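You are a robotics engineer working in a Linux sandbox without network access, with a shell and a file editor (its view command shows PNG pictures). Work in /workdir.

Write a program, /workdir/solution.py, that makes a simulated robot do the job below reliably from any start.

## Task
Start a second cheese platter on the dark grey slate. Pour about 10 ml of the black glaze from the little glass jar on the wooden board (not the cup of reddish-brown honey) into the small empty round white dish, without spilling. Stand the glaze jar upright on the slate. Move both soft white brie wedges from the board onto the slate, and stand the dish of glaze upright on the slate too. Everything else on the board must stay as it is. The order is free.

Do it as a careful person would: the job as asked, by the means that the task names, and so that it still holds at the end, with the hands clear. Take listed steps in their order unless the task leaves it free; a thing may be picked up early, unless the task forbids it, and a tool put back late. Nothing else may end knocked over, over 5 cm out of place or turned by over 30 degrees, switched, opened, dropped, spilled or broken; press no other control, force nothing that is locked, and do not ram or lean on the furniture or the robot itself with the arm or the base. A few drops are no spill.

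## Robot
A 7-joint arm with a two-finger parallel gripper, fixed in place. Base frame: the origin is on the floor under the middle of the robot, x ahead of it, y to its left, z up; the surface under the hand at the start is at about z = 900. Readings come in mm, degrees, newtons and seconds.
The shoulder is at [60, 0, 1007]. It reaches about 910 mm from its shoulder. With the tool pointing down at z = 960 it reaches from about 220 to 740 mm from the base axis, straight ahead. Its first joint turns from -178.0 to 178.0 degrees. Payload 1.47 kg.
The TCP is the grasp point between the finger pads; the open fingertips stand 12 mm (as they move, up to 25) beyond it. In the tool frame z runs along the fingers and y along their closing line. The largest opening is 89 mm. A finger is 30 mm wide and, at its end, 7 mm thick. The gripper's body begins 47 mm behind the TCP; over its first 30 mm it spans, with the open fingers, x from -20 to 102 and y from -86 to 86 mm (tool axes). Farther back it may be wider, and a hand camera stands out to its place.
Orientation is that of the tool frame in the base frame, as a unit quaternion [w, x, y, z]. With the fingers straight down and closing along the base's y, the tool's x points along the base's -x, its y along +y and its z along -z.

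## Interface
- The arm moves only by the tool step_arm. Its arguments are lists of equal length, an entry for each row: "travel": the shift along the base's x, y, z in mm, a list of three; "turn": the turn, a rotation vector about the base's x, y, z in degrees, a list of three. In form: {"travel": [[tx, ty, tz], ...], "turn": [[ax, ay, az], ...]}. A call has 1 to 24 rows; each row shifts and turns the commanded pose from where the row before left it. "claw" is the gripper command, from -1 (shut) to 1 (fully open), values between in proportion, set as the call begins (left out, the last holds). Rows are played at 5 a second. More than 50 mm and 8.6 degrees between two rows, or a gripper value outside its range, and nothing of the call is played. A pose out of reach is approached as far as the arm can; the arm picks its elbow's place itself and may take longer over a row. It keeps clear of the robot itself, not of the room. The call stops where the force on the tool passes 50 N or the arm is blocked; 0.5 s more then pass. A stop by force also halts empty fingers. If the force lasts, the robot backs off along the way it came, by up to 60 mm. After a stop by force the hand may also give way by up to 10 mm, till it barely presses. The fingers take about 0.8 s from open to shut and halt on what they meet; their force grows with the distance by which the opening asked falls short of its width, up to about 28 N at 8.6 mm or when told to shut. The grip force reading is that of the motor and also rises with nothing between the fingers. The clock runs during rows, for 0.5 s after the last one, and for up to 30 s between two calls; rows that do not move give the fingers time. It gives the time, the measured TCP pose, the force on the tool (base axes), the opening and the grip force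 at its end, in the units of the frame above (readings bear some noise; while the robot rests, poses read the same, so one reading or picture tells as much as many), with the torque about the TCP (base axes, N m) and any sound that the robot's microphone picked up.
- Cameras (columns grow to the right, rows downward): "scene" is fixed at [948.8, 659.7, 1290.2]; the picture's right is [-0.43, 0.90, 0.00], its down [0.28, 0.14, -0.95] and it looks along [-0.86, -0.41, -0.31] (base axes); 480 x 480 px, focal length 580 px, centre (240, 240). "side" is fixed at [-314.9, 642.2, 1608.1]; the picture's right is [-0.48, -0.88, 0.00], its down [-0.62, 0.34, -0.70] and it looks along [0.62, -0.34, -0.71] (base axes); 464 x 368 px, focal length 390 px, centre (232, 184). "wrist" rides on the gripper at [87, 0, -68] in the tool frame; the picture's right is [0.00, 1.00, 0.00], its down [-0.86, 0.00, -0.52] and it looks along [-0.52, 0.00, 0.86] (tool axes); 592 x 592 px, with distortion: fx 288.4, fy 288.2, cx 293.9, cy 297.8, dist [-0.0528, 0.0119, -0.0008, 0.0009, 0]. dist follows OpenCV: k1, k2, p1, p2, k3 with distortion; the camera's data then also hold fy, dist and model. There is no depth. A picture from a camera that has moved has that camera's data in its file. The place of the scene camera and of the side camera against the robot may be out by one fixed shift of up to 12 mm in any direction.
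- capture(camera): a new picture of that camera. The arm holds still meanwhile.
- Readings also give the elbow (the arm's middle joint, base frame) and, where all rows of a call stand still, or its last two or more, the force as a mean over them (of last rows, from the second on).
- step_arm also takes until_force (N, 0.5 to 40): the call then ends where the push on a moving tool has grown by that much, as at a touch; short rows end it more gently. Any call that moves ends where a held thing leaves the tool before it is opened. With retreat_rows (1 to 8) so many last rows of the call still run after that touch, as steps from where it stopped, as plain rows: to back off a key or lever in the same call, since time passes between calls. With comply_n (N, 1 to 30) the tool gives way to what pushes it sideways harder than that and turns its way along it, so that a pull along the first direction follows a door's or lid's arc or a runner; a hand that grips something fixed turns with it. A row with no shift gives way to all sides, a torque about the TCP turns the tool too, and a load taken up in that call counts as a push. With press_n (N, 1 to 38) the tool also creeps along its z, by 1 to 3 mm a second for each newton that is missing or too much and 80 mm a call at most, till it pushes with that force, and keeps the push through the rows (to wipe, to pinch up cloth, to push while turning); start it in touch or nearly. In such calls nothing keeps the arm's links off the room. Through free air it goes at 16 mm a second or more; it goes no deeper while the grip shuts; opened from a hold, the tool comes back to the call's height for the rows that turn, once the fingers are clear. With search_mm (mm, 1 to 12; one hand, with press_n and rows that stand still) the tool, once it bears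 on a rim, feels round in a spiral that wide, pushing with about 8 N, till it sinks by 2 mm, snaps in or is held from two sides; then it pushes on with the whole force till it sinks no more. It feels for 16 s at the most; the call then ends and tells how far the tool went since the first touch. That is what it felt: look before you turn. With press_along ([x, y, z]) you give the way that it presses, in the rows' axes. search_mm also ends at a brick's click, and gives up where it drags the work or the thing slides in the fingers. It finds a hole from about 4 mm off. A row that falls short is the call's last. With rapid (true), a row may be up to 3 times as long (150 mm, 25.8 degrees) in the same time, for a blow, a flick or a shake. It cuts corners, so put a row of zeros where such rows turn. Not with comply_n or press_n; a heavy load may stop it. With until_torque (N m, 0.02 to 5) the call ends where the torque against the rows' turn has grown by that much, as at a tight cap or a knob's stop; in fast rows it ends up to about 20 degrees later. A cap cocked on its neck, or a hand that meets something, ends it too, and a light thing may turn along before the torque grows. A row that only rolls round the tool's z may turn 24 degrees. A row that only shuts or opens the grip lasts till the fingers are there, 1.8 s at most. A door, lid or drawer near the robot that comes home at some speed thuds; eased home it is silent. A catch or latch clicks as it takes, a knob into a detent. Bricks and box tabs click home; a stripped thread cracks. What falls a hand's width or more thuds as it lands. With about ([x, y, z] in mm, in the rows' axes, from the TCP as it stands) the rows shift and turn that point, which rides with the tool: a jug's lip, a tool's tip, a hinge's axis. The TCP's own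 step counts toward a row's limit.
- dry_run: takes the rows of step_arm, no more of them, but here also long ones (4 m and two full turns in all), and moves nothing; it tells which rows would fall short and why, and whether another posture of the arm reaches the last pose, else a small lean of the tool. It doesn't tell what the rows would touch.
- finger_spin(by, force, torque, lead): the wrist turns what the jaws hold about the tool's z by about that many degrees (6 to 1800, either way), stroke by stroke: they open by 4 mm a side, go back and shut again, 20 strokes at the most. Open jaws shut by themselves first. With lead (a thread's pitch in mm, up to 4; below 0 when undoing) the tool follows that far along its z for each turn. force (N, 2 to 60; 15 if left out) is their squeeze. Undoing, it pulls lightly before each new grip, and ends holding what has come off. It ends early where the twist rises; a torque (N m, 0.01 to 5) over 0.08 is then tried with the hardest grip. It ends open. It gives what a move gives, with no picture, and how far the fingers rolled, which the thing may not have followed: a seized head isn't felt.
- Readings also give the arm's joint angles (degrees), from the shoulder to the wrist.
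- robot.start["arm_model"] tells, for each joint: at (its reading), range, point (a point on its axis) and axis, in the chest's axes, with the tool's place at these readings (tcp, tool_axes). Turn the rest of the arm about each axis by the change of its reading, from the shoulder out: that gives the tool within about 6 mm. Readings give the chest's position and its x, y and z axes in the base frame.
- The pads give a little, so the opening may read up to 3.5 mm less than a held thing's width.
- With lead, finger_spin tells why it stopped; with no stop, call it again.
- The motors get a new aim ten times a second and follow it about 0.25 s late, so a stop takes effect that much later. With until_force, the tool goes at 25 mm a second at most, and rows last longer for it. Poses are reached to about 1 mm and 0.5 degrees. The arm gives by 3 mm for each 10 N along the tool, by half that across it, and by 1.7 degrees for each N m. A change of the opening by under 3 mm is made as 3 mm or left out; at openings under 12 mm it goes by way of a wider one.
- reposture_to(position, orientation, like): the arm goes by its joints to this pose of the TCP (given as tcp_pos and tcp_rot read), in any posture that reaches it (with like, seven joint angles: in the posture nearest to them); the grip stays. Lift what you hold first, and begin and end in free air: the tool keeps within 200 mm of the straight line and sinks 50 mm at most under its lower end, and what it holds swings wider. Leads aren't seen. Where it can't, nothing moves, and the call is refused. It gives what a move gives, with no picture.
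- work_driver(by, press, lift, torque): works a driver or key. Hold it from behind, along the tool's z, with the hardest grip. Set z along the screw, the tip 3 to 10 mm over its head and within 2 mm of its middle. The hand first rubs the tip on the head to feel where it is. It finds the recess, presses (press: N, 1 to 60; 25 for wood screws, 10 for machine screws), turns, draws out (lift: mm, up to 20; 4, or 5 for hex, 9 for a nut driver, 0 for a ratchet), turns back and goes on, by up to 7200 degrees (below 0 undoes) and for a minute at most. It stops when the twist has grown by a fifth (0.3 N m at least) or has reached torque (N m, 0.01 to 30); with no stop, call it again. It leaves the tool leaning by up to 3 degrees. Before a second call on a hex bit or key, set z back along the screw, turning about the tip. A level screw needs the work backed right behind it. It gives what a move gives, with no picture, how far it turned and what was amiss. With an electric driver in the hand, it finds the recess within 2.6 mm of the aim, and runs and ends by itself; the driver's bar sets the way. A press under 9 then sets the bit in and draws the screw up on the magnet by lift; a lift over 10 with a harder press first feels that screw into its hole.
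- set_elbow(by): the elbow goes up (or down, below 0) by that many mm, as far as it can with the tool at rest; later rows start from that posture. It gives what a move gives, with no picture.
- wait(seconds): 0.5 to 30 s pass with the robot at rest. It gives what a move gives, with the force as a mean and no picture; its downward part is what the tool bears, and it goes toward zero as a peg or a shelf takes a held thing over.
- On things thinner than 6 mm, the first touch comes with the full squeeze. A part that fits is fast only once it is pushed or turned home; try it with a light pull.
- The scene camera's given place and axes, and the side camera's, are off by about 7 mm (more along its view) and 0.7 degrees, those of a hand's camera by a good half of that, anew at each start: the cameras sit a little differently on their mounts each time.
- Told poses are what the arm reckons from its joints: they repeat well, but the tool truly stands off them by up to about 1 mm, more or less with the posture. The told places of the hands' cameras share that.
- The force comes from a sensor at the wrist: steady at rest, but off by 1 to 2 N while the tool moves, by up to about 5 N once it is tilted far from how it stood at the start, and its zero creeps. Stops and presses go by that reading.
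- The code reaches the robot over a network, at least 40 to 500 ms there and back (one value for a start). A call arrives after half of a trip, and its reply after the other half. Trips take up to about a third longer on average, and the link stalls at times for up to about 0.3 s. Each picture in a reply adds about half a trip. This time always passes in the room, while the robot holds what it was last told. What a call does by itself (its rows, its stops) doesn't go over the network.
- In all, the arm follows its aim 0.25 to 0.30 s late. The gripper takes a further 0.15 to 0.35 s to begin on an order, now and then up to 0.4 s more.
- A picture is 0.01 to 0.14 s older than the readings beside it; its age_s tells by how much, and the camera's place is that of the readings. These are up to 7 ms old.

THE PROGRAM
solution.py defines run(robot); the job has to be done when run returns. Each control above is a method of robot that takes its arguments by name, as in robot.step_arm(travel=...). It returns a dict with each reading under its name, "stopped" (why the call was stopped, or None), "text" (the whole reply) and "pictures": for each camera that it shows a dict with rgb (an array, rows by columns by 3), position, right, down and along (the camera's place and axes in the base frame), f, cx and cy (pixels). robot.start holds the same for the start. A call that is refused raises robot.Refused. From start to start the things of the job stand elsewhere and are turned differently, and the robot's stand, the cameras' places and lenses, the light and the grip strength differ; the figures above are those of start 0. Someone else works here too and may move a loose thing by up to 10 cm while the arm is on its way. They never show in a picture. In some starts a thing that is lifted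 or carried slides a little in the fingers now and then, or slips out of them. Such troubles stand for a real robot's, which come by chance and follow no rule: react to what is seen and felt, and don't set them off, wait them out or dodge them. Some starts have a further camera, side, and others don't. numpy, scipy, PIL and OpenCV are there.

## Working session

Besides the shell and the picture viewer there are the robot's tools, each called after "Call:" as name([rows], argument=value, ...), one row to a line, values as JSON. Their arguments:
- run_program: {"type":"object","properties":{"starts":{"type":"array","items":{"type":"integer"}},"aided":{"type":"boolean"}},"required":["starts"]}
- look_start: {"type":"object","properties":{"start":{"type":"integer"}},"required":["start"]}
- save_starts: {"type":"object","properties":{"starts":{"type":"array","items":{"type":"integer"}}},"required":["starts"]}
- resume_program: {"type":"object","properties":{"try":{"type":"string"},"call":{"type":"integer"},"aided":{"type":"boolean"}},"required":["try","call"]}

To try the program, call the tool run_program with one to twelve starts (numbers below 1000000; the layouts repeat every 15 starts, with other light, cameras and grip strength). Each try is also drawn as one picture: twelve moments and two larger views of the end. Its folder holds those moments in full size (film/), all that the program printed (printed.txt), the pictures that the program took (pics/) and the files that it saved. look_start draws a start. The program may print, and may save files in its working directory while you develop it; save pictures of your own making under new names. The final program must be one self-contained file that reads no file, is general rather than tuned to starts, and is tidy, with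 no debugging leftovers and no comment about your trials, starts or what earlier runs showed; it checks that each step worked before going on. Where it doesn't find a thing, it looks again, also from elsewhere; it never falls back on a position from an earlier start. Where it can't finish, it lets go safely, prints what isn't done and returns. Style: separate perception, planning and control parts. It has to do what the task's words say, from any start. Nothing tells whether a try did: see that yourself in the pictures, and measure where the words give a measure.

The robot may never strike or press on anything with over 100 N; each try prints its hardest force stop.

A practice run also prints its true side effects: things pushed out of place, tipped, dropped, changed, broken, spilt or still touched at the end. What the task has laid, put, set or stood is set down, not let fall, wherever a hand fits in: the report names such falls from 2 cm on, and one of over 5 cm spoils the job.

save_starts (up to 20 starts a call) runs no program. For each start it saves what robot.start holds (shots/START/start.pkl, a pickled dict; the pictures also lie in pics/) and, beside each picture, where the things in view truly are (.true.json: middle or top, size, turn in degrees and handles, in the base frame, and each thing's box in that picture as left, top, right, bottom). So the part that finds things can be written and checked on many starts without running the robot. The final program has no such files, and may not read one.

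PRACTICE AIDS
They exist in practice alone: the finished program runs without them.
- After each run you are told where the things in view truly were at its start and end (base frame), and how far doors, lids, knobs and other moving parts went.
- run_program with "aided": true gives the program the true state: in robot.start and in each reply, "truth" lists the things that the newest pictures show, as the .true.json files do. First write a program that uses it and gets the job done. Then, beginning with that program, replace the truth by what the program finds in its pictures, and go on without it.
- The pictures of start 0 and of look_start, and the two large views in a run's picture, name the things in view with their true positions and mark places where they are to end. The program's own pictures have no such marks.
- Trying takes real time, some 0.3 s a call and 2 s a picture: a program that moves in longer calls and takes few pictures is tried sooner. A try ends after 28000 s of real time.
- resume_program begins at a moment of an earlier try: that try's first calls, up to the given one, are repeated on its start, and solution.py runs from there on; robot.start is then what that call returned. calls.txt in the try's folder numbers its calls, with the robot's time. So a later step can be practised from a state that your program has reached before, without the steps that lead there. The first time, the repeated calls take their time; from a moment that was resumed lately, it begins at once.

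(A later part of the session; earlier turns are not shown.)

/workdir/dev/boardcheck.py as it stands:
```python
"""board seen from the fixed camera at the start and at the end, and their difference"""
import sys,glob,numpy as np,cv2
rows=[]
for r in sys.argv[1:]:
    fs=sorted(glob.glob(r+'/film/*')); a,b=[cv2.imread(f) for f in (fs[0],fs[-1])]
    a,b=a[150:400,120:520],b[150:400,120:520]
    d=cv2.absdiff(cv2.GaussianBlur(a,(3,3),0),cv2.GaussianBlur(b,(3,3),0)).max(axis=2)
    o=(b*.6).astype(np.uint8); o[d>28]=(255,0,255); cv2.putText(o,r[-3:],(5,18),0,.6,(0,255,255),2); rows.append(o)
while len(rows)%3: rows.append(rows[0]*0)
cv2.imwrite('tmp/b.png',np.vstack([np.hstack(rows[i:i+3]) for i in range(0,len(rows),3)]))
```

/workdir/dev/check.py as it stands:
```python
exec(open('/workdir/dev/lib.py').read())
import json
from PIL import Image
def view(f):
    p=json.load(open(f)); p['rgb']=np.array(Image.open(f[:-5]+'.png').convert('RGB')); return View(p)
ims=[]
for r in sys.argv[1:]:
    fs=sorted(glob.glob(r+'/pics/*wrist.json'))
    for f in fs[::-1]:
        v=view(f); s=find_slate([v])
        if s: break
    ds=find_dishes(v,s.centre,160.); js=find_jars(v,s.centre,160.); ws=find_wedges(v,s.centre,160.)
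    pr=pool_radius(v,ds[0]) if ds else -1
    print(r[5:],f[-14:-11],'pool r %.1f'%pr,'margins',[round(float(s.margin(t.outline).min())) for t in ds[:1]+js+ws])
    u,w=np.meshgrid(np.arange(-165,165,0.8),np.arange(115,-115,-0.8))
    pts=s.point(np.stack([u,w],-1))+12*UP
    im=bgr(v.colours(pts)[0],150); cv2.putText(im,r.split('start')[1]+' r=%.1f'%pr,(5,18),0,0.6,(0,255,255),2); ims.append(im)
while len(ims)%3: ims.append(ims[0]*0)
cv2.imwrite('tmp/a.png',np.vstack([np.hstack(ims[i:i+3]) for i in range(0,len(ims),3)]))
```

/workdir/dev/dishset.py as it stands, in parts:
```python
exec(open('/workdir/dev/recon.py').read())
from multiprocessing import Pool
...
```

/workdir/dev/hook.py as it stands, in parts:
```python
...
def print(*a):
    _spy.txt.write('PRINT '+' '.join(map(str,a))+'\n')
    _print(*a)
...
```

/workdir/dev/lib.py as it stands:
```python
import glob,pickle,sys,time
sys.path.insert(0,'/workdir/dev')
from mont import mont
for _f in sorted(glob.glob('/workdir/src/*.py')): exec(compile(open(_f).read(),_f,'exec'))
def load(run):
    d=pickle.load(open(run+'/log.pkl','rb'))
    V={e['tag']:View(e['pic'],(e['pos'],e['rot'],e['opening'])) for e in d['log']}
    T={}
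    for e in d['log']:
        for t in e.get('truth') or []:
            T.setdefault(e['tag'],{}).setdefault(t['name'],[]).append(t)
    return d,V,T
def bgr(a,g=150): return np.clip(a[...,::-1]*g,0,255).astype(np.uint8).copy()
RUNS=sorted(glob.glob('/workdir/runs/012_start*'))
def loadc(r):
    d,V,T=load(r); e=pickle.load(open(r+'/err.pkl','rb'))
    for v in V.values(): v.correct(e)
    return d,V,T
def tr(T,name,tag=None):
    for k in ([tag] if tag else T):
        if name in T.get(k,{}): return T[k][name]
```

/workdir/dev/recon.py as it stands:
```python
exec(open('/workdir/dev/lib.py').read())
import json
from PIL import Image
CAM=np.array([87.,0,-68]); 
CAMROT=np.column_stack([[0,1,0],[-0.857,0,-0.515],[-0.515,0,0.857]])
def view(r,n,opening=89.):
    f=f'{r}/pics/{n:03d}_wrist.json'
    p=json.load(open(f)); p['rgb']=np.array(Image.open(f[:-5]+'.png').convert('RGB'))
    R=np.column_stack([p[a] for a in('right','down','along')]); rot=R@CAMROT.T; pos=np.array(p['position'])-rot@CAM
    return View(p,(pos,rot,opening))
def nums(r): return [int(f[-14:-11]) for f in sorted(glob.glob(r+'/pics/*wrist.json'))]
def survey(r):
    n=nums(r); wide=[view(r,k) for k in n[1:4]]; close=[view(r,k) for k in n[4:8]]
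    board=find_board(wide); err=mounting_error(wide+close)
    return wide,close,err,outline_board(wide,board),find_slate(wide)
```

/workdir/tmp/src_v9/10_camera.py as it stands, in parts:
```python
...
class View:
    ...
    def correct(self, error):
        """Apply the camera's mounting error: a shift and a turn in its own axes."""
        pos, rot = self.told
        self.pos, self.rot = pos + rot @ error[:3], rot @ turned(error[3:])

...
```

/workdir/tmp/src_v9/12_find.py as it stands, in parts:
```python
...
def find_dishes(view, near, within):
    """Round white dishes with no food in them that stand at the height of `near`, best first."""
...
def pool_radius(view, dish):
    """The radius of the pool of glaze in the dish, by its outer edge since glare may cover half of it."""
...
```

Call:
run_program(starts=[142,153,154,155,156,157,158,159,160,161,162,163])

```text
start 142: the program ran to its end; ended at 406 s after 226 calls; force stops 0; side effects: none; picture: runs/038_start142/film.png
truly, at the start (base frame, mm): small glaze jar middle [441.0, 579.0, 935.0], turned -45.0 degrees; dip dish middle [30.0, 511.0, 915.0], turned -151.0 degrees; slate top [247.0, 392.0, 909.0], turned 56.0 degrees; brie wedge middle [521.0, 514.0, 926.0]; brie wedge middle [509.0, 560.0, 926.0]; slate middle [247.0, 392.0, 904.0], turned 56.0 degrees
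truly, at the end (base frame, mm): small glaze jar middle [300.0, 391.0, 928.0], turned -58.0 degrees; dip dish middle [261.0, 471.0, 924.0], turned 180.0 degrees; slate top [247.0, 392.0, 909.0], turned 56.0 degrees; brie wedge middle [271.0, 321.0, 919.0]; brie wedge middle [188.0, 361.0, 919.0]; slate middle [247.0, 392.0, 904.0], turned 56.0 degrees; cheese crumb middle [546.0, 418.0, 918.0], turned -45.0 degrees; emmental wedge middle [391.0, 630.0, 924.0], turned -45.0 degrees; cranberry cheese block middle [582.0, 437.0, 933.0], turned -47.0 degrees; emmental wedge middle [415.0, 657.0, 935.0], turned -44.0 degrees; almond middle [586.0, 504.0, 951.0], turned -92.0 degrees; cranberry cheese block middle [605.0, 419.0, 922.0], turned -45.0 degrees; cashew middle [599.0, 504.0, 959.0], turned 46.0 degrees; almond middle [592.0, 521.0, 959.0], turned 50.0 degrees; almond middle [606.0, 487.0, 951.0], turned 159.0 degrees
The platter is started.

start 153: the program ran to its end; ended at 465 s after 234 calls; force stops 0; side effects: none; picture: runs/038_start153/film.png
truly, at the start (base frame, mm): small glaze jar middle [621.0, 97.0, 935.0], turned -90.0 degrees; dip dish middle [458.0, 305.0, 915.0], turned -179.0 degrees; slate top [356.0, 7.0, 909.0], turned -76.0 degrees; brie wedge middle [632.0, -6.0, 926.0]; brie wedge middle [656.0, 36.0, 926.0]; slate middle [356.0, 7.0, 904.0], turned -76.0 degrees; cheese crumb middle [582.0, -91.0, 918.0], turned -90.0 degrees; cranberry cheese block middle [621.0, -103.0, 933.0], turned -92.0 degrees; cranberry cheese block middle [624.0, -132.0, 922.0], turned -90.0 degrees; hob power key middle [465.0, -481.0, 906.0], slid to -0.0 (shut 0.0, open 2.0); almond middle [673.0, -85.0, 951.0], turned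 114.0 degrees; cashew middle [680.0, -67.0, 959.0], turned 1.0 degrees; almond middle [671.0, -58.0, 951.0], turned -137.0 degrees; peanut middle [685.0, -96.0, 952.0], turned -78.0 degrees; peanut middle [686.0, -85.0, 956.0], turned 11.0 degrees; almond middle [675.0, -65.0, 950.0], turned -152.0 degrees
truly, at the end (base frame, mm): small glaze jar middle [377.0, 105.0, 928.0], turned 138.0 degrees; dip dish middle [401.0, -57.0, 924.0], turned 129.0 degrees; slate top [356.0, 7.0, 909.0], turned -76.0 degrees; brie wedge middle [392.0, 47.0, 919.0]; brie wedge middle [316.0, 107.0, 919.0]; slate middle [356.0, 7.0, 904.0], turned -76.0 degrees; cheese crumb middle [582.0, -91.0, 918.0], turned -90.0 degrees; emmental wedge middle [622.0, 168.0, 924.0], turned -90.0 degrees; emmental wedge middle [658.0, 171.0, 935.0], turned -89.0 degrees; cranberry cheese block middle [621.0, -103.0, 933.0], turned -92.0 degrees; cranberry cheese block middle [624.0, -132.0, 922.0], turned -90.0 degrees; almond middle [671.0, -58.0, 951.0], turned -137.0 degrees; almond middle [675.0, -65.0, 950.0], turned -152.0 degrees; cashew middle [680.0, -67.0, 959.0], turned 1.0 degrees; almond middle [687.0, -51.0, 959.0], turned 5.0 degrees; almond middle [673.0, -85.0, 951.0], turned 114.0 degrees
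truly, parts that move: hob power key slides from 0 (shut) to 2 (open) mm: -0 at the start, -0 to -0 on the way, -0 at the end
The platter is started.

start 154: the program ran to its end; ended at 474 s after 240 calls; force stops 0; side effects: none; picture: runs/038_start154/film.png
truly, at the start (base frame, mm): small glaze jar middle [406.0, 543.0, 935.0], turned -45.0 degrees; dip dish middle [3.0, 462.0, 915.0], turned -60.0 degrees; slate top [419.0, 164.0, 909.0], turned 170.0 degrees; brie wedge middle [486.0, 479.0, 926.0]; brie wedge middle [474.0, 525.0, 926.0]; slate middle [419.0, 164.0, 904.0], turned 170.0 degrees; cheese crumb middle [511.0, 383.0, 918.0], turned -45.0 degrees; cranberry cheese block middle [547.0, 402.0, 933.0], turned -47.0 degrees
truly, at the end (base frame, mm): small glaze jar middle [355.0, 221.0, 928.0], turned -66.0 degrees; dip dish middle [496.0, 182.0, 924.0], turned -136.0 degrees; slate top [419.0, 164.0, 909.0], turned 170.0 degrees; brie wedge middle [397.0, 122.0, 919.0]; brie wedge middle [310.0, 152.0, 919.0]; slate middle [419.0, 164.0, 904.0], turned 170.0 degrees; cheese crumb middle [511.0, 383.0, 918.0], turned -45.0 degrees; cranberry cheese block middle [547.0, 402.0, 933.0], turned -47.0 degrees; cranberry cheese block middle [570.0, 383.0, 922.0], turned -45.0 degrees; hob power key middle [704.0, 24.0, 906.0], slid to -0.0 (shut 0.0, open 2.0); cashew middle [563.0, 469.0, 959.0], turned 46.0 degrees; almond middle [557.0, 486.0, 959.0], turned 50.0 degrees; flatbread wedge middle [636.0, 413.0, 922.0]; nut bowl middle [578.0, 475.0, 938.0], turned -45.0 degrees; cashew middle [566.0, 501.0, 964.0], turned 79.0 degrees; hob minus key middle [732.0, -4.0, 906.0], slid to -0.0 (shut 0.0, open 2.0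)
truly, parts that move: hob power key slides from 0 (shut) to 2 (open) mm: -0 at the start, -0 to -0 on the way, -0 at the end; left peninsula cupboard door turns from 0 (shut) to 108 (open) degrees: 0 at the start, 0 to 0 on the way, 0 at the end; hob minus key slides from 0 (shut) to 2 (open) mm: -0 at the start, -0 to -0 on the way, -0 at the end
The platter is started.

start 155: the program ran to its end; ended at 673 s after 303 calls; force stops 0; side effects: none; picture: runs/038_start155/film.png
truly, at the start (base frame, mm): small glaze jar middle [406.0, 543.0, 935.0], turned -45.0 degrees; dip dish middle [35.0, 605.0, 915.0], turned 45.0 degrees; slate top [412.0, 200.0, 909.0], turned 141.0 degrees; brie wedge middle [486.0, 478.0, 926.0]; brie wedge middle [474.0, 525.0, 926.0]; slate middle [412.0, 200.0, 904.0], turned 141.0 degrees; cranberry cheese block middle [547.0, 402.0, 933.0], turned -47.0 degrees; cashew middle [564.0, 469.0, 959.0], turned 46.0 degrees; almond middle [557.0, 485.0, 959.0], turned 50.0 degrees; almond middle [559.0, 467.0, 950.0], turned -107.0 degrees; emmental wedge middle [356.0, 595.0, 924.0], turned -45.0 degrees; almond middle [571.0, 451.0, 951.0], turned 159.0 degrees; cranberry cheese block middle [570.0, 383.0, 922.0], turned -45.0 degrees; almond middle [574.0, 467.0, 957.0], turned 42.0 degrees; almond middle [565.0, 482.0, 954.0], turned 21.0 degrees; peanut middle [580.0, 460.0, 956.0], turned 56.0 degrees
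truly, at the end (base frame, mm): small glaze jar middle [406.0, 263.0, 928.0], turned -59.0 degrees; dip dish middle [491.0, 180.0, 924.0], turned -21.0 degrees; slate top [412.0, 200.0, 909.0], turned 141.0 degrees; brie wedge middle [329.0, 266.0, 919.0]; brie wedge middle [381.0, 187.0, 919.0]; slate middle [412.0, 200.0, 904.0], turned 141.0 degrees; cheese crumb middle [511.0, 383.0, 918.0], turned -45.0 degrees; cranberry cheese block middle [547.0, 402.0, 933.0], turned -47.0 degrees; cranberry cheese block middle [570.0, 383.0, 922.0], turned -45.0 degrees; almond middle [571.0, 451.0, 951.0], turned 159.0 degrees; cashew middle [564.0, 469.0, 959.0], turned 46.0 degrees; peanut middle [587.0, 452.0, 952.0], turned -33.0 degrees; almond middle [574.0, 467.0, 957.0], turned 42.0 degrees; almond middle [557.0, 485.0, 959.0], turned 50.0 degrees; almond middle [580.0, 479.0, 956.0], turned 12.0 degrees; almond middle [585.0, 474.0, 952.0], turned 112.0 degrees
truly, parts that move: hob power key slides from 0 (shut) to 2 (open) mm: -0 at the start, -0 to -0 on the way, -0 at the end
Trying again: the jar has slid in the fingers.
Trying again: the jar has slid in the fingers.
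The platter is started.

start 156: the program ran to its end; ended at 450 s after 239 calls; force stops 0; side effects: none; picture: runs/038_start156/film.png
truly, at the start (base frame, mm): small glaze jar middle [406.0, 543.0, 935.0], turned -45.0 degrees; dip dish middle [160.0, 562.0, 915.0], turned -60.0 degrees; slate top [267.0, 297.0, 909.0], turned -45.0 degrees; brie wedge middle [486.0, 479.0, 926.0]; brie wedge middle [474.0, 525.0, 926.0]; slate middle [267.0, 297.0, 904.0], turned -45.0 degrees
truly, at the end (base frame, mm): small glaze jar middle [341.0, 243.0, 928.0], turned -61.0 degrees; dip dish middle [235.0, 370.0, 924.0], turned -78.0 degrees; slate top [267.0, 297.0, 909.0], turned -45.0 degrees; brie wedge middle [330.0, 319.0, 919.0]; brie wedge middle [223.0, 278.0, 919.0]; slate middle [267.0, 297.0, 904.0], turned -45.0 degrees; cheese crumb middle [511.0, 383.0, 918.0], turned -45.0 degrees; cranberry cheese block middle [547.0, 402.0, 933.0], turned -47.0 degrees; cranberry cheese block middle [570.0, 383.0, 922.0], turned -45.0 degrees; almond middle [551.0, 469.0, 951.0], turned -92.0 degrees; emmental wedge middle [356.0, 595.0, 924.0], turned -45.0 degrees; almond middle [559.0, 467.0, 950.0], turned -107.0 degrees; cashew middle [563.0, 469.0, 959.0], turned 46.0 degrees; almond middle [571.0, 451.0, 951.0], turned 159.0 degrees; almond middle [557.0, 486.0, 959.0], turned 50.0 degrees; almond middle [574.0, 467.0, 957.0], turned 42.0 degrees
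truly, parts that move: hob power key slides from 0 (shut) to 2 (open) mm: -0 at the start, -0 to -0 on the way, -0 at the end
The platter is started.

start 157: the program ran to its end; ended at 418 s after 229 calls; force stops 0; side effects: none; picture: runs/038_start157/film.png
truly, at the start (base frame, mm): small glaze jar middle [442.0, 579.0, 935.0], turned -45.0 degrees; dip dish middle [30.0, 511.0, 915.0], turned -151.0 degrees; slate top [247.0, 392.0, 909.0], turned 56.0 degrees; brie wedge middle [521.0, 514.0, 926.0]; brie wedge middle [510.0, 560.0, 926.0]; slate middle [247.0, 392.0, 904.0], turned 56.0 degrees
truly, at the end (base frame, mm): small glaze jar middle [179.0, 347.0, 928.0], turned -30.0 degrees; dip dish middle [264.0, 469.0, 924.0], turned 179.0 degrees; slate top [247.0, 392.0, 909.0], turned 56.0 degrees; brie wedge middle [271.0, 322.0, 919.0]; brie wedge middle [321.0, 396.0, 919.0]; slate middle [247.0, 392.0, 904.0], turned 56.0 degrees; cheese crumb middle [546.0, 418.0, 918.0], turned -45.0 degrees; emmental wedge middle [391.0, 630.0, 924.0], turned -45.0 degrees; cranberry cheese block middle [583.0, 437.0, 933.0], turned -47.0 degrees; emmental wedge middle [415.0, 657.0, 935.0], turned -44.0 degrees; cranberry cheese block middle [606.0, 419.0, 922.0], turned -45.0 degrees; cashew middle [599.0, 504.0, 959.0], turned 46.0 degrees; almond middle [592.0, 521.0, 959.0], turned 50.0 degrees
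truly, parts that move: left peninsula cupboard door turns from 0 (shut) to 108 (open) degrees: 0 at the start, 0 to 0 on the way, 0 at the end
The platter is started.

start 158: the program ran to its end; ended at 446 s after 229 calls; force stops 0; side effects: none; picture: runs/038_start158/film.png
truly, at the start (base frame, mm): small glaze jar middle [621.0, 97.0, 935.0], turned -90.0 degrees; dip dish middle [413.0, 371.0, 915.0], turned -1.0 degrees; slate top [371.0, -59.0, 909.0], turned 91.0 degrees; brie wedge middle [632.0, -6.0, 926.0]; brie wedge middle [656.0, 36.0, 926.0]; emmental wedge middle [622.0, 168.0, 924.0], turned -90.0 degrees; emmental wedge middle [658.0, 171.0, 935.0], turned -89.0 degrees; cured ham slice middle [522.0, 553.0, 904.0], its own corners [[546.0, 505.0, 904.0], [541.0, 597.0, 904.0], [500.0, 600.0, 904.0], [498.0, 500.0, 904.0]], 100% lying open; cured ham slice middle [550.0, 559.0, 905.0], its own corners [[576.0, 511.0, 904.0], [566.0, 613.0, 904.0], [526.0, 605.0, 906.0], [528.0, 512.0, 905.0]], 100% lying open
truly, at the end (base frame, mm): small glaze jar middle [414.0, 30.0, 928.0], turned -70.0 degrees; dip dish middle [402.0, -132.0, 924.0], turned -70.0 degrees; slate top [371.0, -59.0, 909.0], turned 91.0 degrees; brie wedge middle [341.0, -44.0, 919.0]; brie wedge middle [430.0, -44.0, 919.0]; slate middle [371.0, -59.0, 904.0], turned 91.0 degrees; cheese crumb middle [582.0, -91.0, 918.0], turned -90.0 degrees; cranberry cheese block middle [621.0, -103.0, 933.0], turned -92.0 degrees; cranberry cheese block middle [624.0, -132.0, 922.0], turned -90.0 degrees; almond middle [671.0, -58.0, 951.0], turned -137.0 degrees; cashew middle [680.0, -67.0, 959.0], turned 1.0 degrees; peanut middle [682.0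, -49.0, 952.0], turned -141.0 degrees; almond middle [687.0, -51.0, 959.0], turned 5.0 degrees; nut bowl middle [695.0, -73.0, 938.0], turned -90.0 degrees; cashew middle [704.0, -46.0, 964.0], turned 34.0 degrees; flatbread wedge middle [691.0, -158.0, 922.0]
The platter is started.

start 159: the program ran to its end; ended at 540 s after 238 calls; force stops 0; side effects: none; picture: runs/038_start159/film.png
truly, at the start (base frame, mm): small glaze jar middle [406.0, 543.0, 935.0], turned -45.0 degrees; dip dish middle [249.0, 541.0, 915.0], turned 136.0 degrees; slate top [417.0, 246.0, 909.0], turned -57.0 degrees; brie wedge middle [486.0, 479.0, 926.0]; brie wedge middle [474.0, 525.0, 926.0]; emmental wedge middle [356.0, 595.0, 924.0], turned -45.0 degrees
truly, at the end (base frame, mm): small glaze jar middle [490.0, 187.0, 928.0], turned -99.0 degrees; dip dish middle [402.0, 325.0, 924.0], turned 109.0 degrees; slate top [417.0, 246.0, 909.0], turned -57.0 degrees; brie wedge middle [436.0, 134.0, 919.0]; brie wedge middle [475.0, 267.0, 919.0]; slate middle [417.0, 246.0, 904.0], turned -57.0 degrees; cheese crumb middle [511.0, 383.0, 918.0], turned -45.0 degrees; cranberry cheese block middle [547.0, 402.0, 933.0], turned -47.0 degrees; cranberry cheese block middle [570.0, 383.0, 922.0], turned -45.0 degrees; almond middle [571.0, 451.0, 951.0], turned 159.0 degrees; peanut middle [587.0, 452.0, 952.0], turned -33.0 degrees; cashew middle [563.0, 469.0, 959.0], turned 46.0 degrees; flatbread wedge middle [636.0, 413.0, 922.0]; almond middle [574.0, 467.0, 957.0], turned 42.0 degrees; peanut middle [599.0, 458.0, 949.0], turned 45.0 degrees; almond middle [557.0, 486.0, 959.0], turned 50.0 degrees
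truly, parts that move: hob power key slides from 0 (shut) to 2 (open) mm: -0 at the start, -0 to -0 on the way, -0 at the end
The platter is started.

start 160: the program ran to its end; ended at 462 s after 227 calls; force stops 0; side effects: none; picture: runs/038_start160/film.png
truly, at the start (base frame, mm): small glaze jar middle [406.0, 614.0, 935.0], turned -45.0 degrees; dip dish middle [175.0, 723.0, 915.0], turned -134.0 degrees; slate top [347.0, 296.0, 909.0], turned 118.0 degrees; brie wedge middle [486.0, 549.0, 926.0]; brie wedge middle [474.0, 596.0, 926.0]; slate middle [347.0, 296.0, 904.0], turned 118.0 degrees; cranberry cheese block middle [547.0, 473.0, 933.0], turned -47.0 degrees; cranberry cheese block middle [570.0, 454.0, 922.0], turned -45.0 degrees; cashew middle [563.0, 540.0, 959.0], turned 46.0 degrees; almond middle [559.0, 538.0, 950.0], turned -107.0 degrees; almond middle [557.0, 556.0, 959.0], turned 50.0 degrees; almond middle [571.0, 522.0, 951.0], turned 159.0 degrees; peanut middle [568.0, 552.0, 962.0], turned 41.0 degrees; almond middle [574.0, 538.0, 957.0], turned 42.0 degrees; peanut middle [580.0, 531.0, 956.0], turned 56.0 degrees; almond middle [565.0, 553.0, 954.0], turned 21.0 degrees
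truly, at the end (base frame, mm): small glaze jar middle [428.0, 238.0, 928.0], turned -93.0 degrees; dip dish middle [337.0, 375.0, 924.0], turned -159.0 degrees; slate top [347.0, 296.0, 909.0], turned 118.0 degrees; brie wedge middle [350.0, 195.0, 919.0]; brie wedge middle [354.0, 284.0, 919.0]; slate middle [347.0, 296.0, 904.0], turned 118.0 degrees; cheese crumb middle [511.0, 454.0, 918.0], turned -45.0 degrees; cranberry cheese block middle [547.0, 473.0, 933.0], turned -47.0 degrees; cranberry cheese block middle [570.0, 454.0, 922.0], turned -45.0 degrees; almond middle [571.0, 522.0, 951.0], turned 159.0 degrees; cashew middle [563.0, 540.0, 959.0], turned 46.0 degrees; almond middle [574.0, 538.0, 957.0], turned 42.0 degrees; peanut middle [587.0, 523.0, 952.0], turned -33.0 degrees; almond middle [557.0, 556.0, 959.0], turned 50.0 degrees; peanut middle [590.0, 532.0, 953.0], turned -3.0 degrees; peanut middle [583.0, 544.0, 960.0], turned 15.0 degrees
truly, parts that move: hob power key slides from 0 (shut) to 2 (open) mm: -0 at the start, -0 to -0 on the way, -0 at the end; hob minus key slides from 0 (shut) to 2 (open) mm: -0 at the start, -0 to -0 on the way, -0 at the end
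The platter is started.

start 161: the program ran to its end; ended at 400 s after 222 calls; force stops 0; side effects: none; picture: runs/038_start161/film.png
truly, at the start (base frame, mm): small glaze jar middle [621.0, 97.0, 935.0], turned -90.0 degrees; dip dish middle [421.0, 340.0, 915.0], turned -134.0 degrees; slate top [405.0, 93.0, 909.0], turned -98.0 degrees; brie wedge middle [632.0, -6.0, 926.0]; brie wedge middle [656.0, 36.0, 926.0]; cranberry cheese block middle [621.0, -103.0, 933.0], turned -92.0 degrees; cranberry cheese block middle [624.0, -132.0, 922.0], turned -90.0 degrees; almond middle [673.0, -85.0, 951.0], turned 114.0 degrees; hob power key middle [465.0, -481.0, 906.0], slid to -0.0 (shut 0.0, open 2.0); peanut middle [685.0, -96.0, 952.0], turned -78.0 degrees; cashew middle [680.0, -67.0, 959.0], turned 1.0 degrees; peanut middle [686.0, -85.0, 956.0], turned 11.0 degrees; almond middle [686.0, -76.0, 957.0], turned -3.0 degrees; almond middle [675.0, -65.0, 950.0], turned -152.0 degrees; peanut middle [693.0, -92.0, 953.0], turned -48.0 degrees; peanut middle [697.0, -100.0, 949.0], turned 0.0 degrees
truly, at the end (base frame, mm): small glaze jar middle [438.0, -3.0, 928.0], turned -100.0 degrees; dip dish middle [443.0, 164.0, 924.0], turned -156.0 degrees; slate top [405.0, 93.0, 909.0], turned -98.0 degrees; brie wedge middle [447.0, 73.0, 919.0]; brie wedge middle [349.0, 24.0, 919.0]; slate middle [405.0, 93.0, 904.0], turned -98.0 degrees; cheese crumb middle [582.0, -91.0, 918.0], turned -90.0 degrees; emmental wedge middle [622.0, 168.0, 924.0], turned -90.0 degrees; cranberry cheese block middle [621.0, -103.0, 933.0], turned -92.0 degrees; emmental wedge middle [658.0, 171.0, 935.0], turned -89.0 degrees; cranberry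 cheese block middle [624.0, -132.0, 922.0], turned -90.0 degrees; cashew middle [680.0, -67.0, 959.0], turned 1.0 degrees; almond middle [687.0, -51.0, 959.0], turned 5.0 degrees; almond middle [673.0, -85.0, 951.0], turned 114.0 degrees; almond middle [690.0, -59.0, 954.0], turned -24.0 degrees; peanut middle [692.0, -62.0, 962.0], turned -4.0 degrees
truly, parts that move: hob power key slides from 0 (shut) to 2 (open) mm: -0 at the start, -0 to -0 on the way, -0 at the end
The platter is started.

start 162: the program ran to its end; ended at 426 s after 225 calls; force stops 0; side effects: none; picture: runs/038_start162/film.png
truly, at the start (base frame, mm): small glaze jar middle [441.0, 579.0, 935.0], turned -45.0 degrees; dip dish middle [128.0, 605.0, 915.0], turned -104.0 degrees; slate top [317.0, 317.0, 909.0], turned -23.0 degrees; brie wedge middle [521.0, 514.0, 926.0]; brie wedge middle [509.0, 560.0, 926.0]; slate middle [317.0, 317.0, 904.0], turned -23.0 degrees; cranberry cheese block middle [582.0, 437.0, 933.0], turned -47.0 degrees; emmental wedge middle [391.0, 630.0, 924.0], turned -45.0 degrees; cashew middle [599.0, 504.0, 959.0], turned 46.0 degrees; almond middle [592.0, 521.0, 959.0], turned 50.0 degrees; almond middle [594.0, 502.0, 950.0], turned -107.0 degrees; cranberry cheese block middle [605.0, 419.0, 922.0], turned -45.0 degrees; almond middle [606.0, 487.0, 951.0], turned 159.0 degrees; peanut middle [603.0, 516.0, 962.0], turned 41.0 degrees; almond middle [610.0, 503.0, 957.0], turned 42.0 degrees; peanut middle [615.0, 496.0, 956.0], turned 56.0 degrees
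truly, at the end (base frame, mm): small glaze jar middle [251.0, 394.0, 928.0], turned -57.0 degrees; dip dish middle [398.0, 318.0, 924.0], turned -142.0 degrees; slate top [317.0, 317.0, 909.0], turned -23.0 degrees; brie wedge middle [255.0, 327.0, 919.0]; brie wedge middle [299.0, 276.0, 919.0]; slate middle [317.0, 317.0, 904.0], turned -23.0 degrees; cheese crumb middle [546.0, 418.0, 918.0], turned -45.0 degrees; cranberry cheese block middle [582.0, 437.0, 933.0], turned -47.0 degrees; cranberry cheese block middle [605.0, 419.0, 922.0], turned -45.0 degrees; emmental wedge middle [391.0, 630.0, 924.0], turned -45.0 degrees; almond middle [594.0, 502.0, 950.0], turned -107.0 degrees; cashew middle [599.0, 504.0, 959.0], turned 46.0 degrees; almond middle [606.0, 487.0, 951.0], turned 159.0 degrees; almond middle [592.0, 521.0, 959.0], turned 50.0 degrees; almond middle [610.0, 503.0, 957.0], turned 42.0 degrees; peanut middle [615.0, 496.0, 956.0], turned 56.0 degrees
The platter is started.

start 163: the program ran to its end; ended at 524 s after 277 calls; force stops 0; side effects: none; picture: runs/038_start163/film.png
truly, at the start (base frame, mm): small glaze jar middle [671.0, 47.0, 935.0], turned -90.0 degrees; dip dish middle [534.0, 53.0, 915.0], turned 116.0 degrees; slate top [370.0, -254.0, 909.0], turned -65.0 degrees; brie wedge middle [682.0, -56.0, 926.0]; brie wedge middle [706.0, -15.0, 926.0]
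truly, at the end (base frame, mm): small glaze jar middle [386.0, -181.0, 928.0], turned -94.0 degrees; dip dish middle [428.0, -308.0, 924.0], turned 67.0 degrees; slate top [370.0, -254.0, 909.0], turned -65.0 degrees; brie wedge middle [335.0, -287.0, 919.0]; brie wedge middle [310.0, -165.0, 919.0]; slate middle [370.0, -254.0, 904.0], turned -65.0 degrees; cheese crumb middle [632.0, -141.0, 918.0], turned -90.0 degrees; cranberry cheese block middle [671.0, -153.0, 933.0], turned -92.0 degrees; cranberry cheese block middle [674.0, -182.0, 922.0], turned -90.0 degrees; hob power key middle [515.0, -531.0, 906.0], slid to -0.0 (shut 0.0, open 2.0); cashew middle [730.0, -117.0, 959.0], turned 1.0 degrees
truly, parts that move: hob power key slides from 0 (shut) to 2 (open) mm: -0 at the start, -0 to -0 on the way, -0 at the end; right peninsula cupboard door turns from 0 (shut) to 108 (open) degrees: 0 at the start, 0 to 0 on the way, 0 at the end
Trying again: the arm stopped in row 13: the held thing left the tool; the commanded pose is now the measured one.
The platter is started.
```

```bash
cd /workdir && python dev/check.py runs/038_start*; python dev/boardcheck.py runs/038_start*; cp tmp/b.png tmp/b38.png; cp tmp/a.png tmp/a38.png; grep -n capture runs/037_start142/calls.txt | sed -n '14,24p' | cut -d: -f2 | tr '\n' ';'; python dev/check.py runs/037_start*; python dev/boardcheck.py runs/037_start*; python -c "
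import cv2,numpy as np
f=lambda n,s:cv2.resize(cv2.imread(n),None,fx=s,fy=s,interpolation=cv2.INTER_AREA)
a,b=f('tmp/a.png',.62),cv2.imread('tmp/b.png'); b=cv2.resize(b,(int(b.shape[1]*a.shape[0]/b.shape[0]),a.shape[0]),interpolation=cv2.INTER_AREA); cv2.imwrite('tmp/c.png',np.hstack([a,b]))"
```

```text
038_start142 264 pool r 26.9 margins [24, 35, 49, 29]
038_start153 275 pool r 27.1 margins [30, 35, 26, 19]
038_start154 280 pool r 27.2 margins [26, 34, 31, 29]
038_start155 349 pool r 27.7 margins [24, 34, 39, 24]
038_start156 279 pool r 26.4 margins [30, 43, 36, 27]
038_start157 266 pool r 27.6 margins [27, 49, 28, 29]
038_start158 268 pool r 27.7 margins [26, 35, 57, 16]
038_start159 281 pool r -1.0 margins [39, 24, 26]
038_start160 268 pool r 28.3 margins [29, 35, 60, 24]
038_start161 259 pool r 26.7 margins [30, 36, 38, 31]
038_start162 263 pool r 26.3 margins [26, 37, 33, 60]
038_start163 319 pool r 28.4 margins [26, 32, 33, 22]
62 97.4 s capture;65 101.7 s capture;67 105.8 s capture;79 124.1 s capture;82 127.4 s capture;85 129.6 s capture;90 134.3 s capture;94 138.9 s capture;97 142.1 s capture;100 144.8 s capture;102 147.2 s capture;037_start141 253 pool r 27.1 margins [28, 36, 33, 24]
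037_start142 540 pool r 0.0 margins [40, 19, 29, 17]
037_start143 285 pool r 26.9 margins [28, 36, 59, 18]
037_start144 300 pool r -1.0 margins [37, 23, 23]
037_start145 290 pool r 27.2 margins [27, 31, 58, 27]
037_start146 261 pool r 27.3 margins [29, 35, 37, 36]
037_start147 276 pool r 26.0 margins [30, 37, 33, 58]
037_start148 275 pool r 27.9 margins [25, 34, 34, 22, -40]
037_start149 304 pool r 27.4 margins [31, 43, 33, 24]
037_start150 274 pool r 27.8 margins [27, 33, 37, 35]
037_start151 267 pool r 27.9 margins [28, 35, 22, 29]
037_start152 287 pool r 26.7 margins [28, 41, 26, 24, -32]
```

View /workdir/tmp/a38.png

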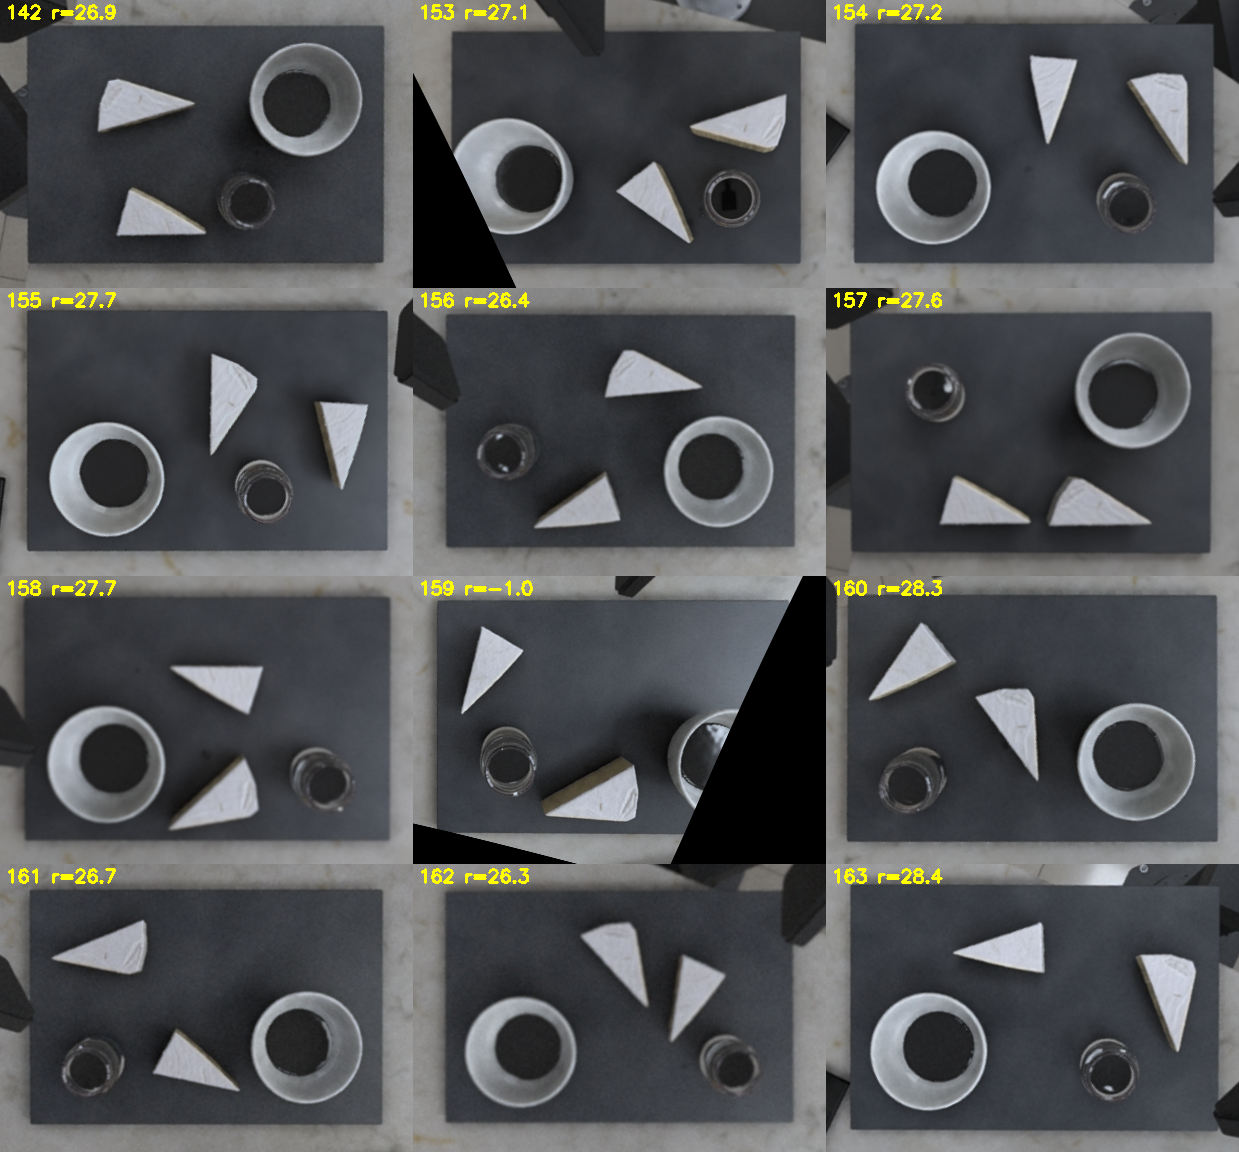

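View /workdir/tmp/b38.png

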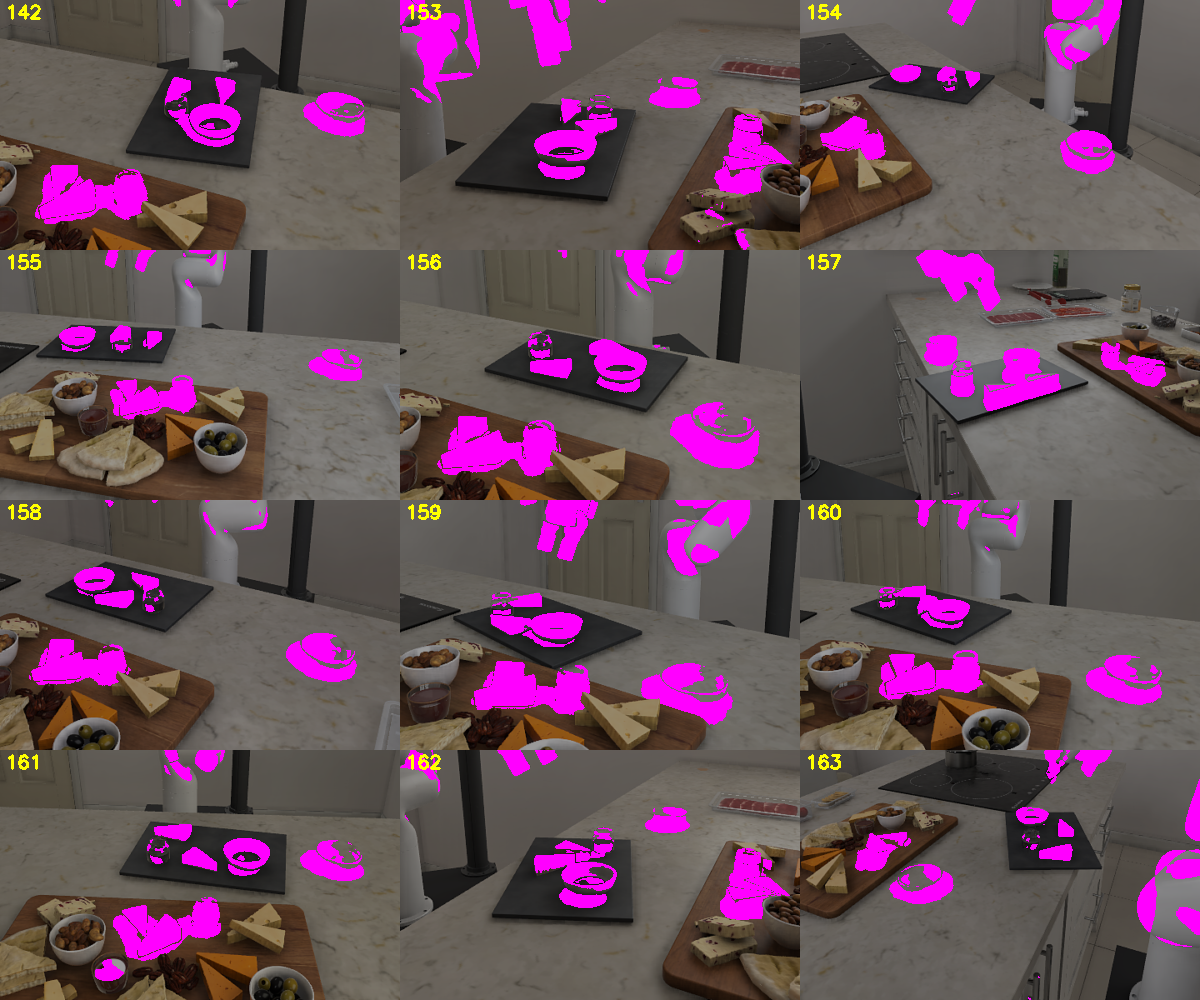

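View /workdir/tmp/c.png

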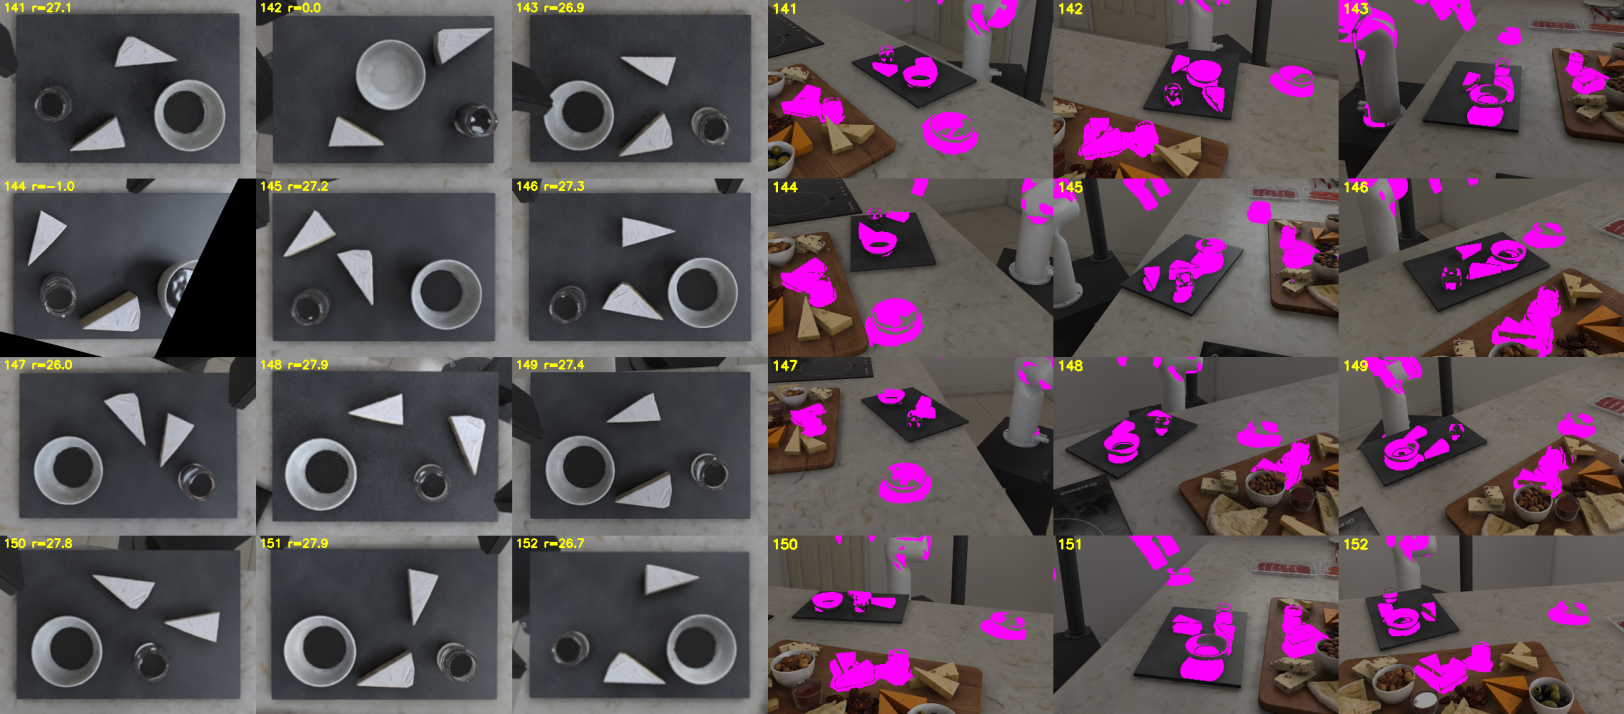

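Call:
resume_program(try="037_start142", call=94)

```text
start 142: the program ran to its end; ended at 497 s after 213 calls; force stops 0; side effects: none; picture: runs/039_start142/film.png
truly, at the start (base frame, mm): small glaze jar middle [441.0, 579.0, 935.0], turned -45.0 degrees; dip dish middle [30.0, 511.0, 915.0], turned -151.0 degrees; slate top [247.0, 392.0, 909.0], turned 56.0 degrees; brie wedge middle [521.0, 514.0, 926.0]; brie wedge middle [509.0, 560.0, 926.0]; slate middle [247.0, 392.0, 904.0], turned 56.0 degrees
truly, at the end (base frame, mm): small glaze jar middle [168.0, 357.0, 928.0], turned -58.0 degrees; dip dish middle [263.0, 469.0, 924.0], turned 178.0 degrees; slate top [247.0, 392.0, 909.0], turned 56.0 degrees; brie wedge middle [271.0, 321.0, 919.0]; brie wedge middle [322.0, 396.0, 919.0]; slate middle [247.0, 392.0, 904.0], turned 56.0 degrees; cheese crumb middle [546.0, 418.0, 918.0], turned -45.0 degrees; emmental wedge middle [391.0, 630.0, 924.0], turned -45.0 degrees; cranberry cheese block middle [582.0, 437.0, 933.0], turned -47.0 degrees; emmental wedge middle [415.0, 657.0, 935.0], turned -44.0 degrees; almond middle [586.0, 504.0, 951.0], turned -92.0 degrees; cranberry cheese block middle [605.0, 419.0, 922.0], turned -45.0 degrees; cashew middle [599.0, 504.0, 959.0], turned 46.0 degrees; almond middle [592.0, 521.0, 959.0], turned 50.0 degrees; almond middle [606.0, 487.0, 951.0], turned 159.0 degrees
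The platter is started.
```

```bash
cd /workdir && cat > tmp/z.py <<'P'
exec(open('/workdir/dev/recon.py').read())
for r in ('runs/037_start144','runs/038_start159','runs/035_start123','runs/035_start128'):
    wide,close,err,board,slate=survey(r); o=[]
    for n in nums(r)[-10:]:
        v=view(r,n); v.correct(err); ds=find_dishes(v,slate.centre,160.)
        if ds and v.pos[2]>1170: o.append(round(pool_radius(v,ds[0]),1))
    print(r,o)
rows=[]
for s,(x,y) in ((153,(120+330,150+210)),(161,(120+108,150+210))):
    fs=sorted(glob.glob(f'runs/038_start{s}/film/*'))
    rows+=[cv2.resize(cv2.imread(f)[y-40:y+40,x-50:x+50],None,fx=3.2,fy=3.2,interpolation=cv2.INTER_CUBIC) for f in (fs[0],fs[-1])]
top=np.hstack(rows)
r='runs/038_start163'; N=[n for n in nums(r) if n>185][:10]; print(N)
ims=[cv2.putText(cv2.resize(cv2.imread(f'{r}/pics/{n:03d}_wrist.png'),(256,256),interpolation=cv2.INTER_AREA),str(n),(5,18),0,.6,(0,255,255),2) for n in N]
cv2.imwrite('tmp/c.png',np.vstack([top,np.hstack(ims[:5]),np.hstack(ims[5:10])]))
P
python tmp/z.py
```

```text
runs/037_start144 [27.7, 27.0, 27.1]
runs/038_start159 [27.3, 27.4, 27.3]
runs/035_start123 [27.6, 27.5, 27.5]
runs/035_start128 [27.3, 27.4, 27.4]
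[194, 198, 205, 240, 243, 248, 276, 280, 282, 289]
```

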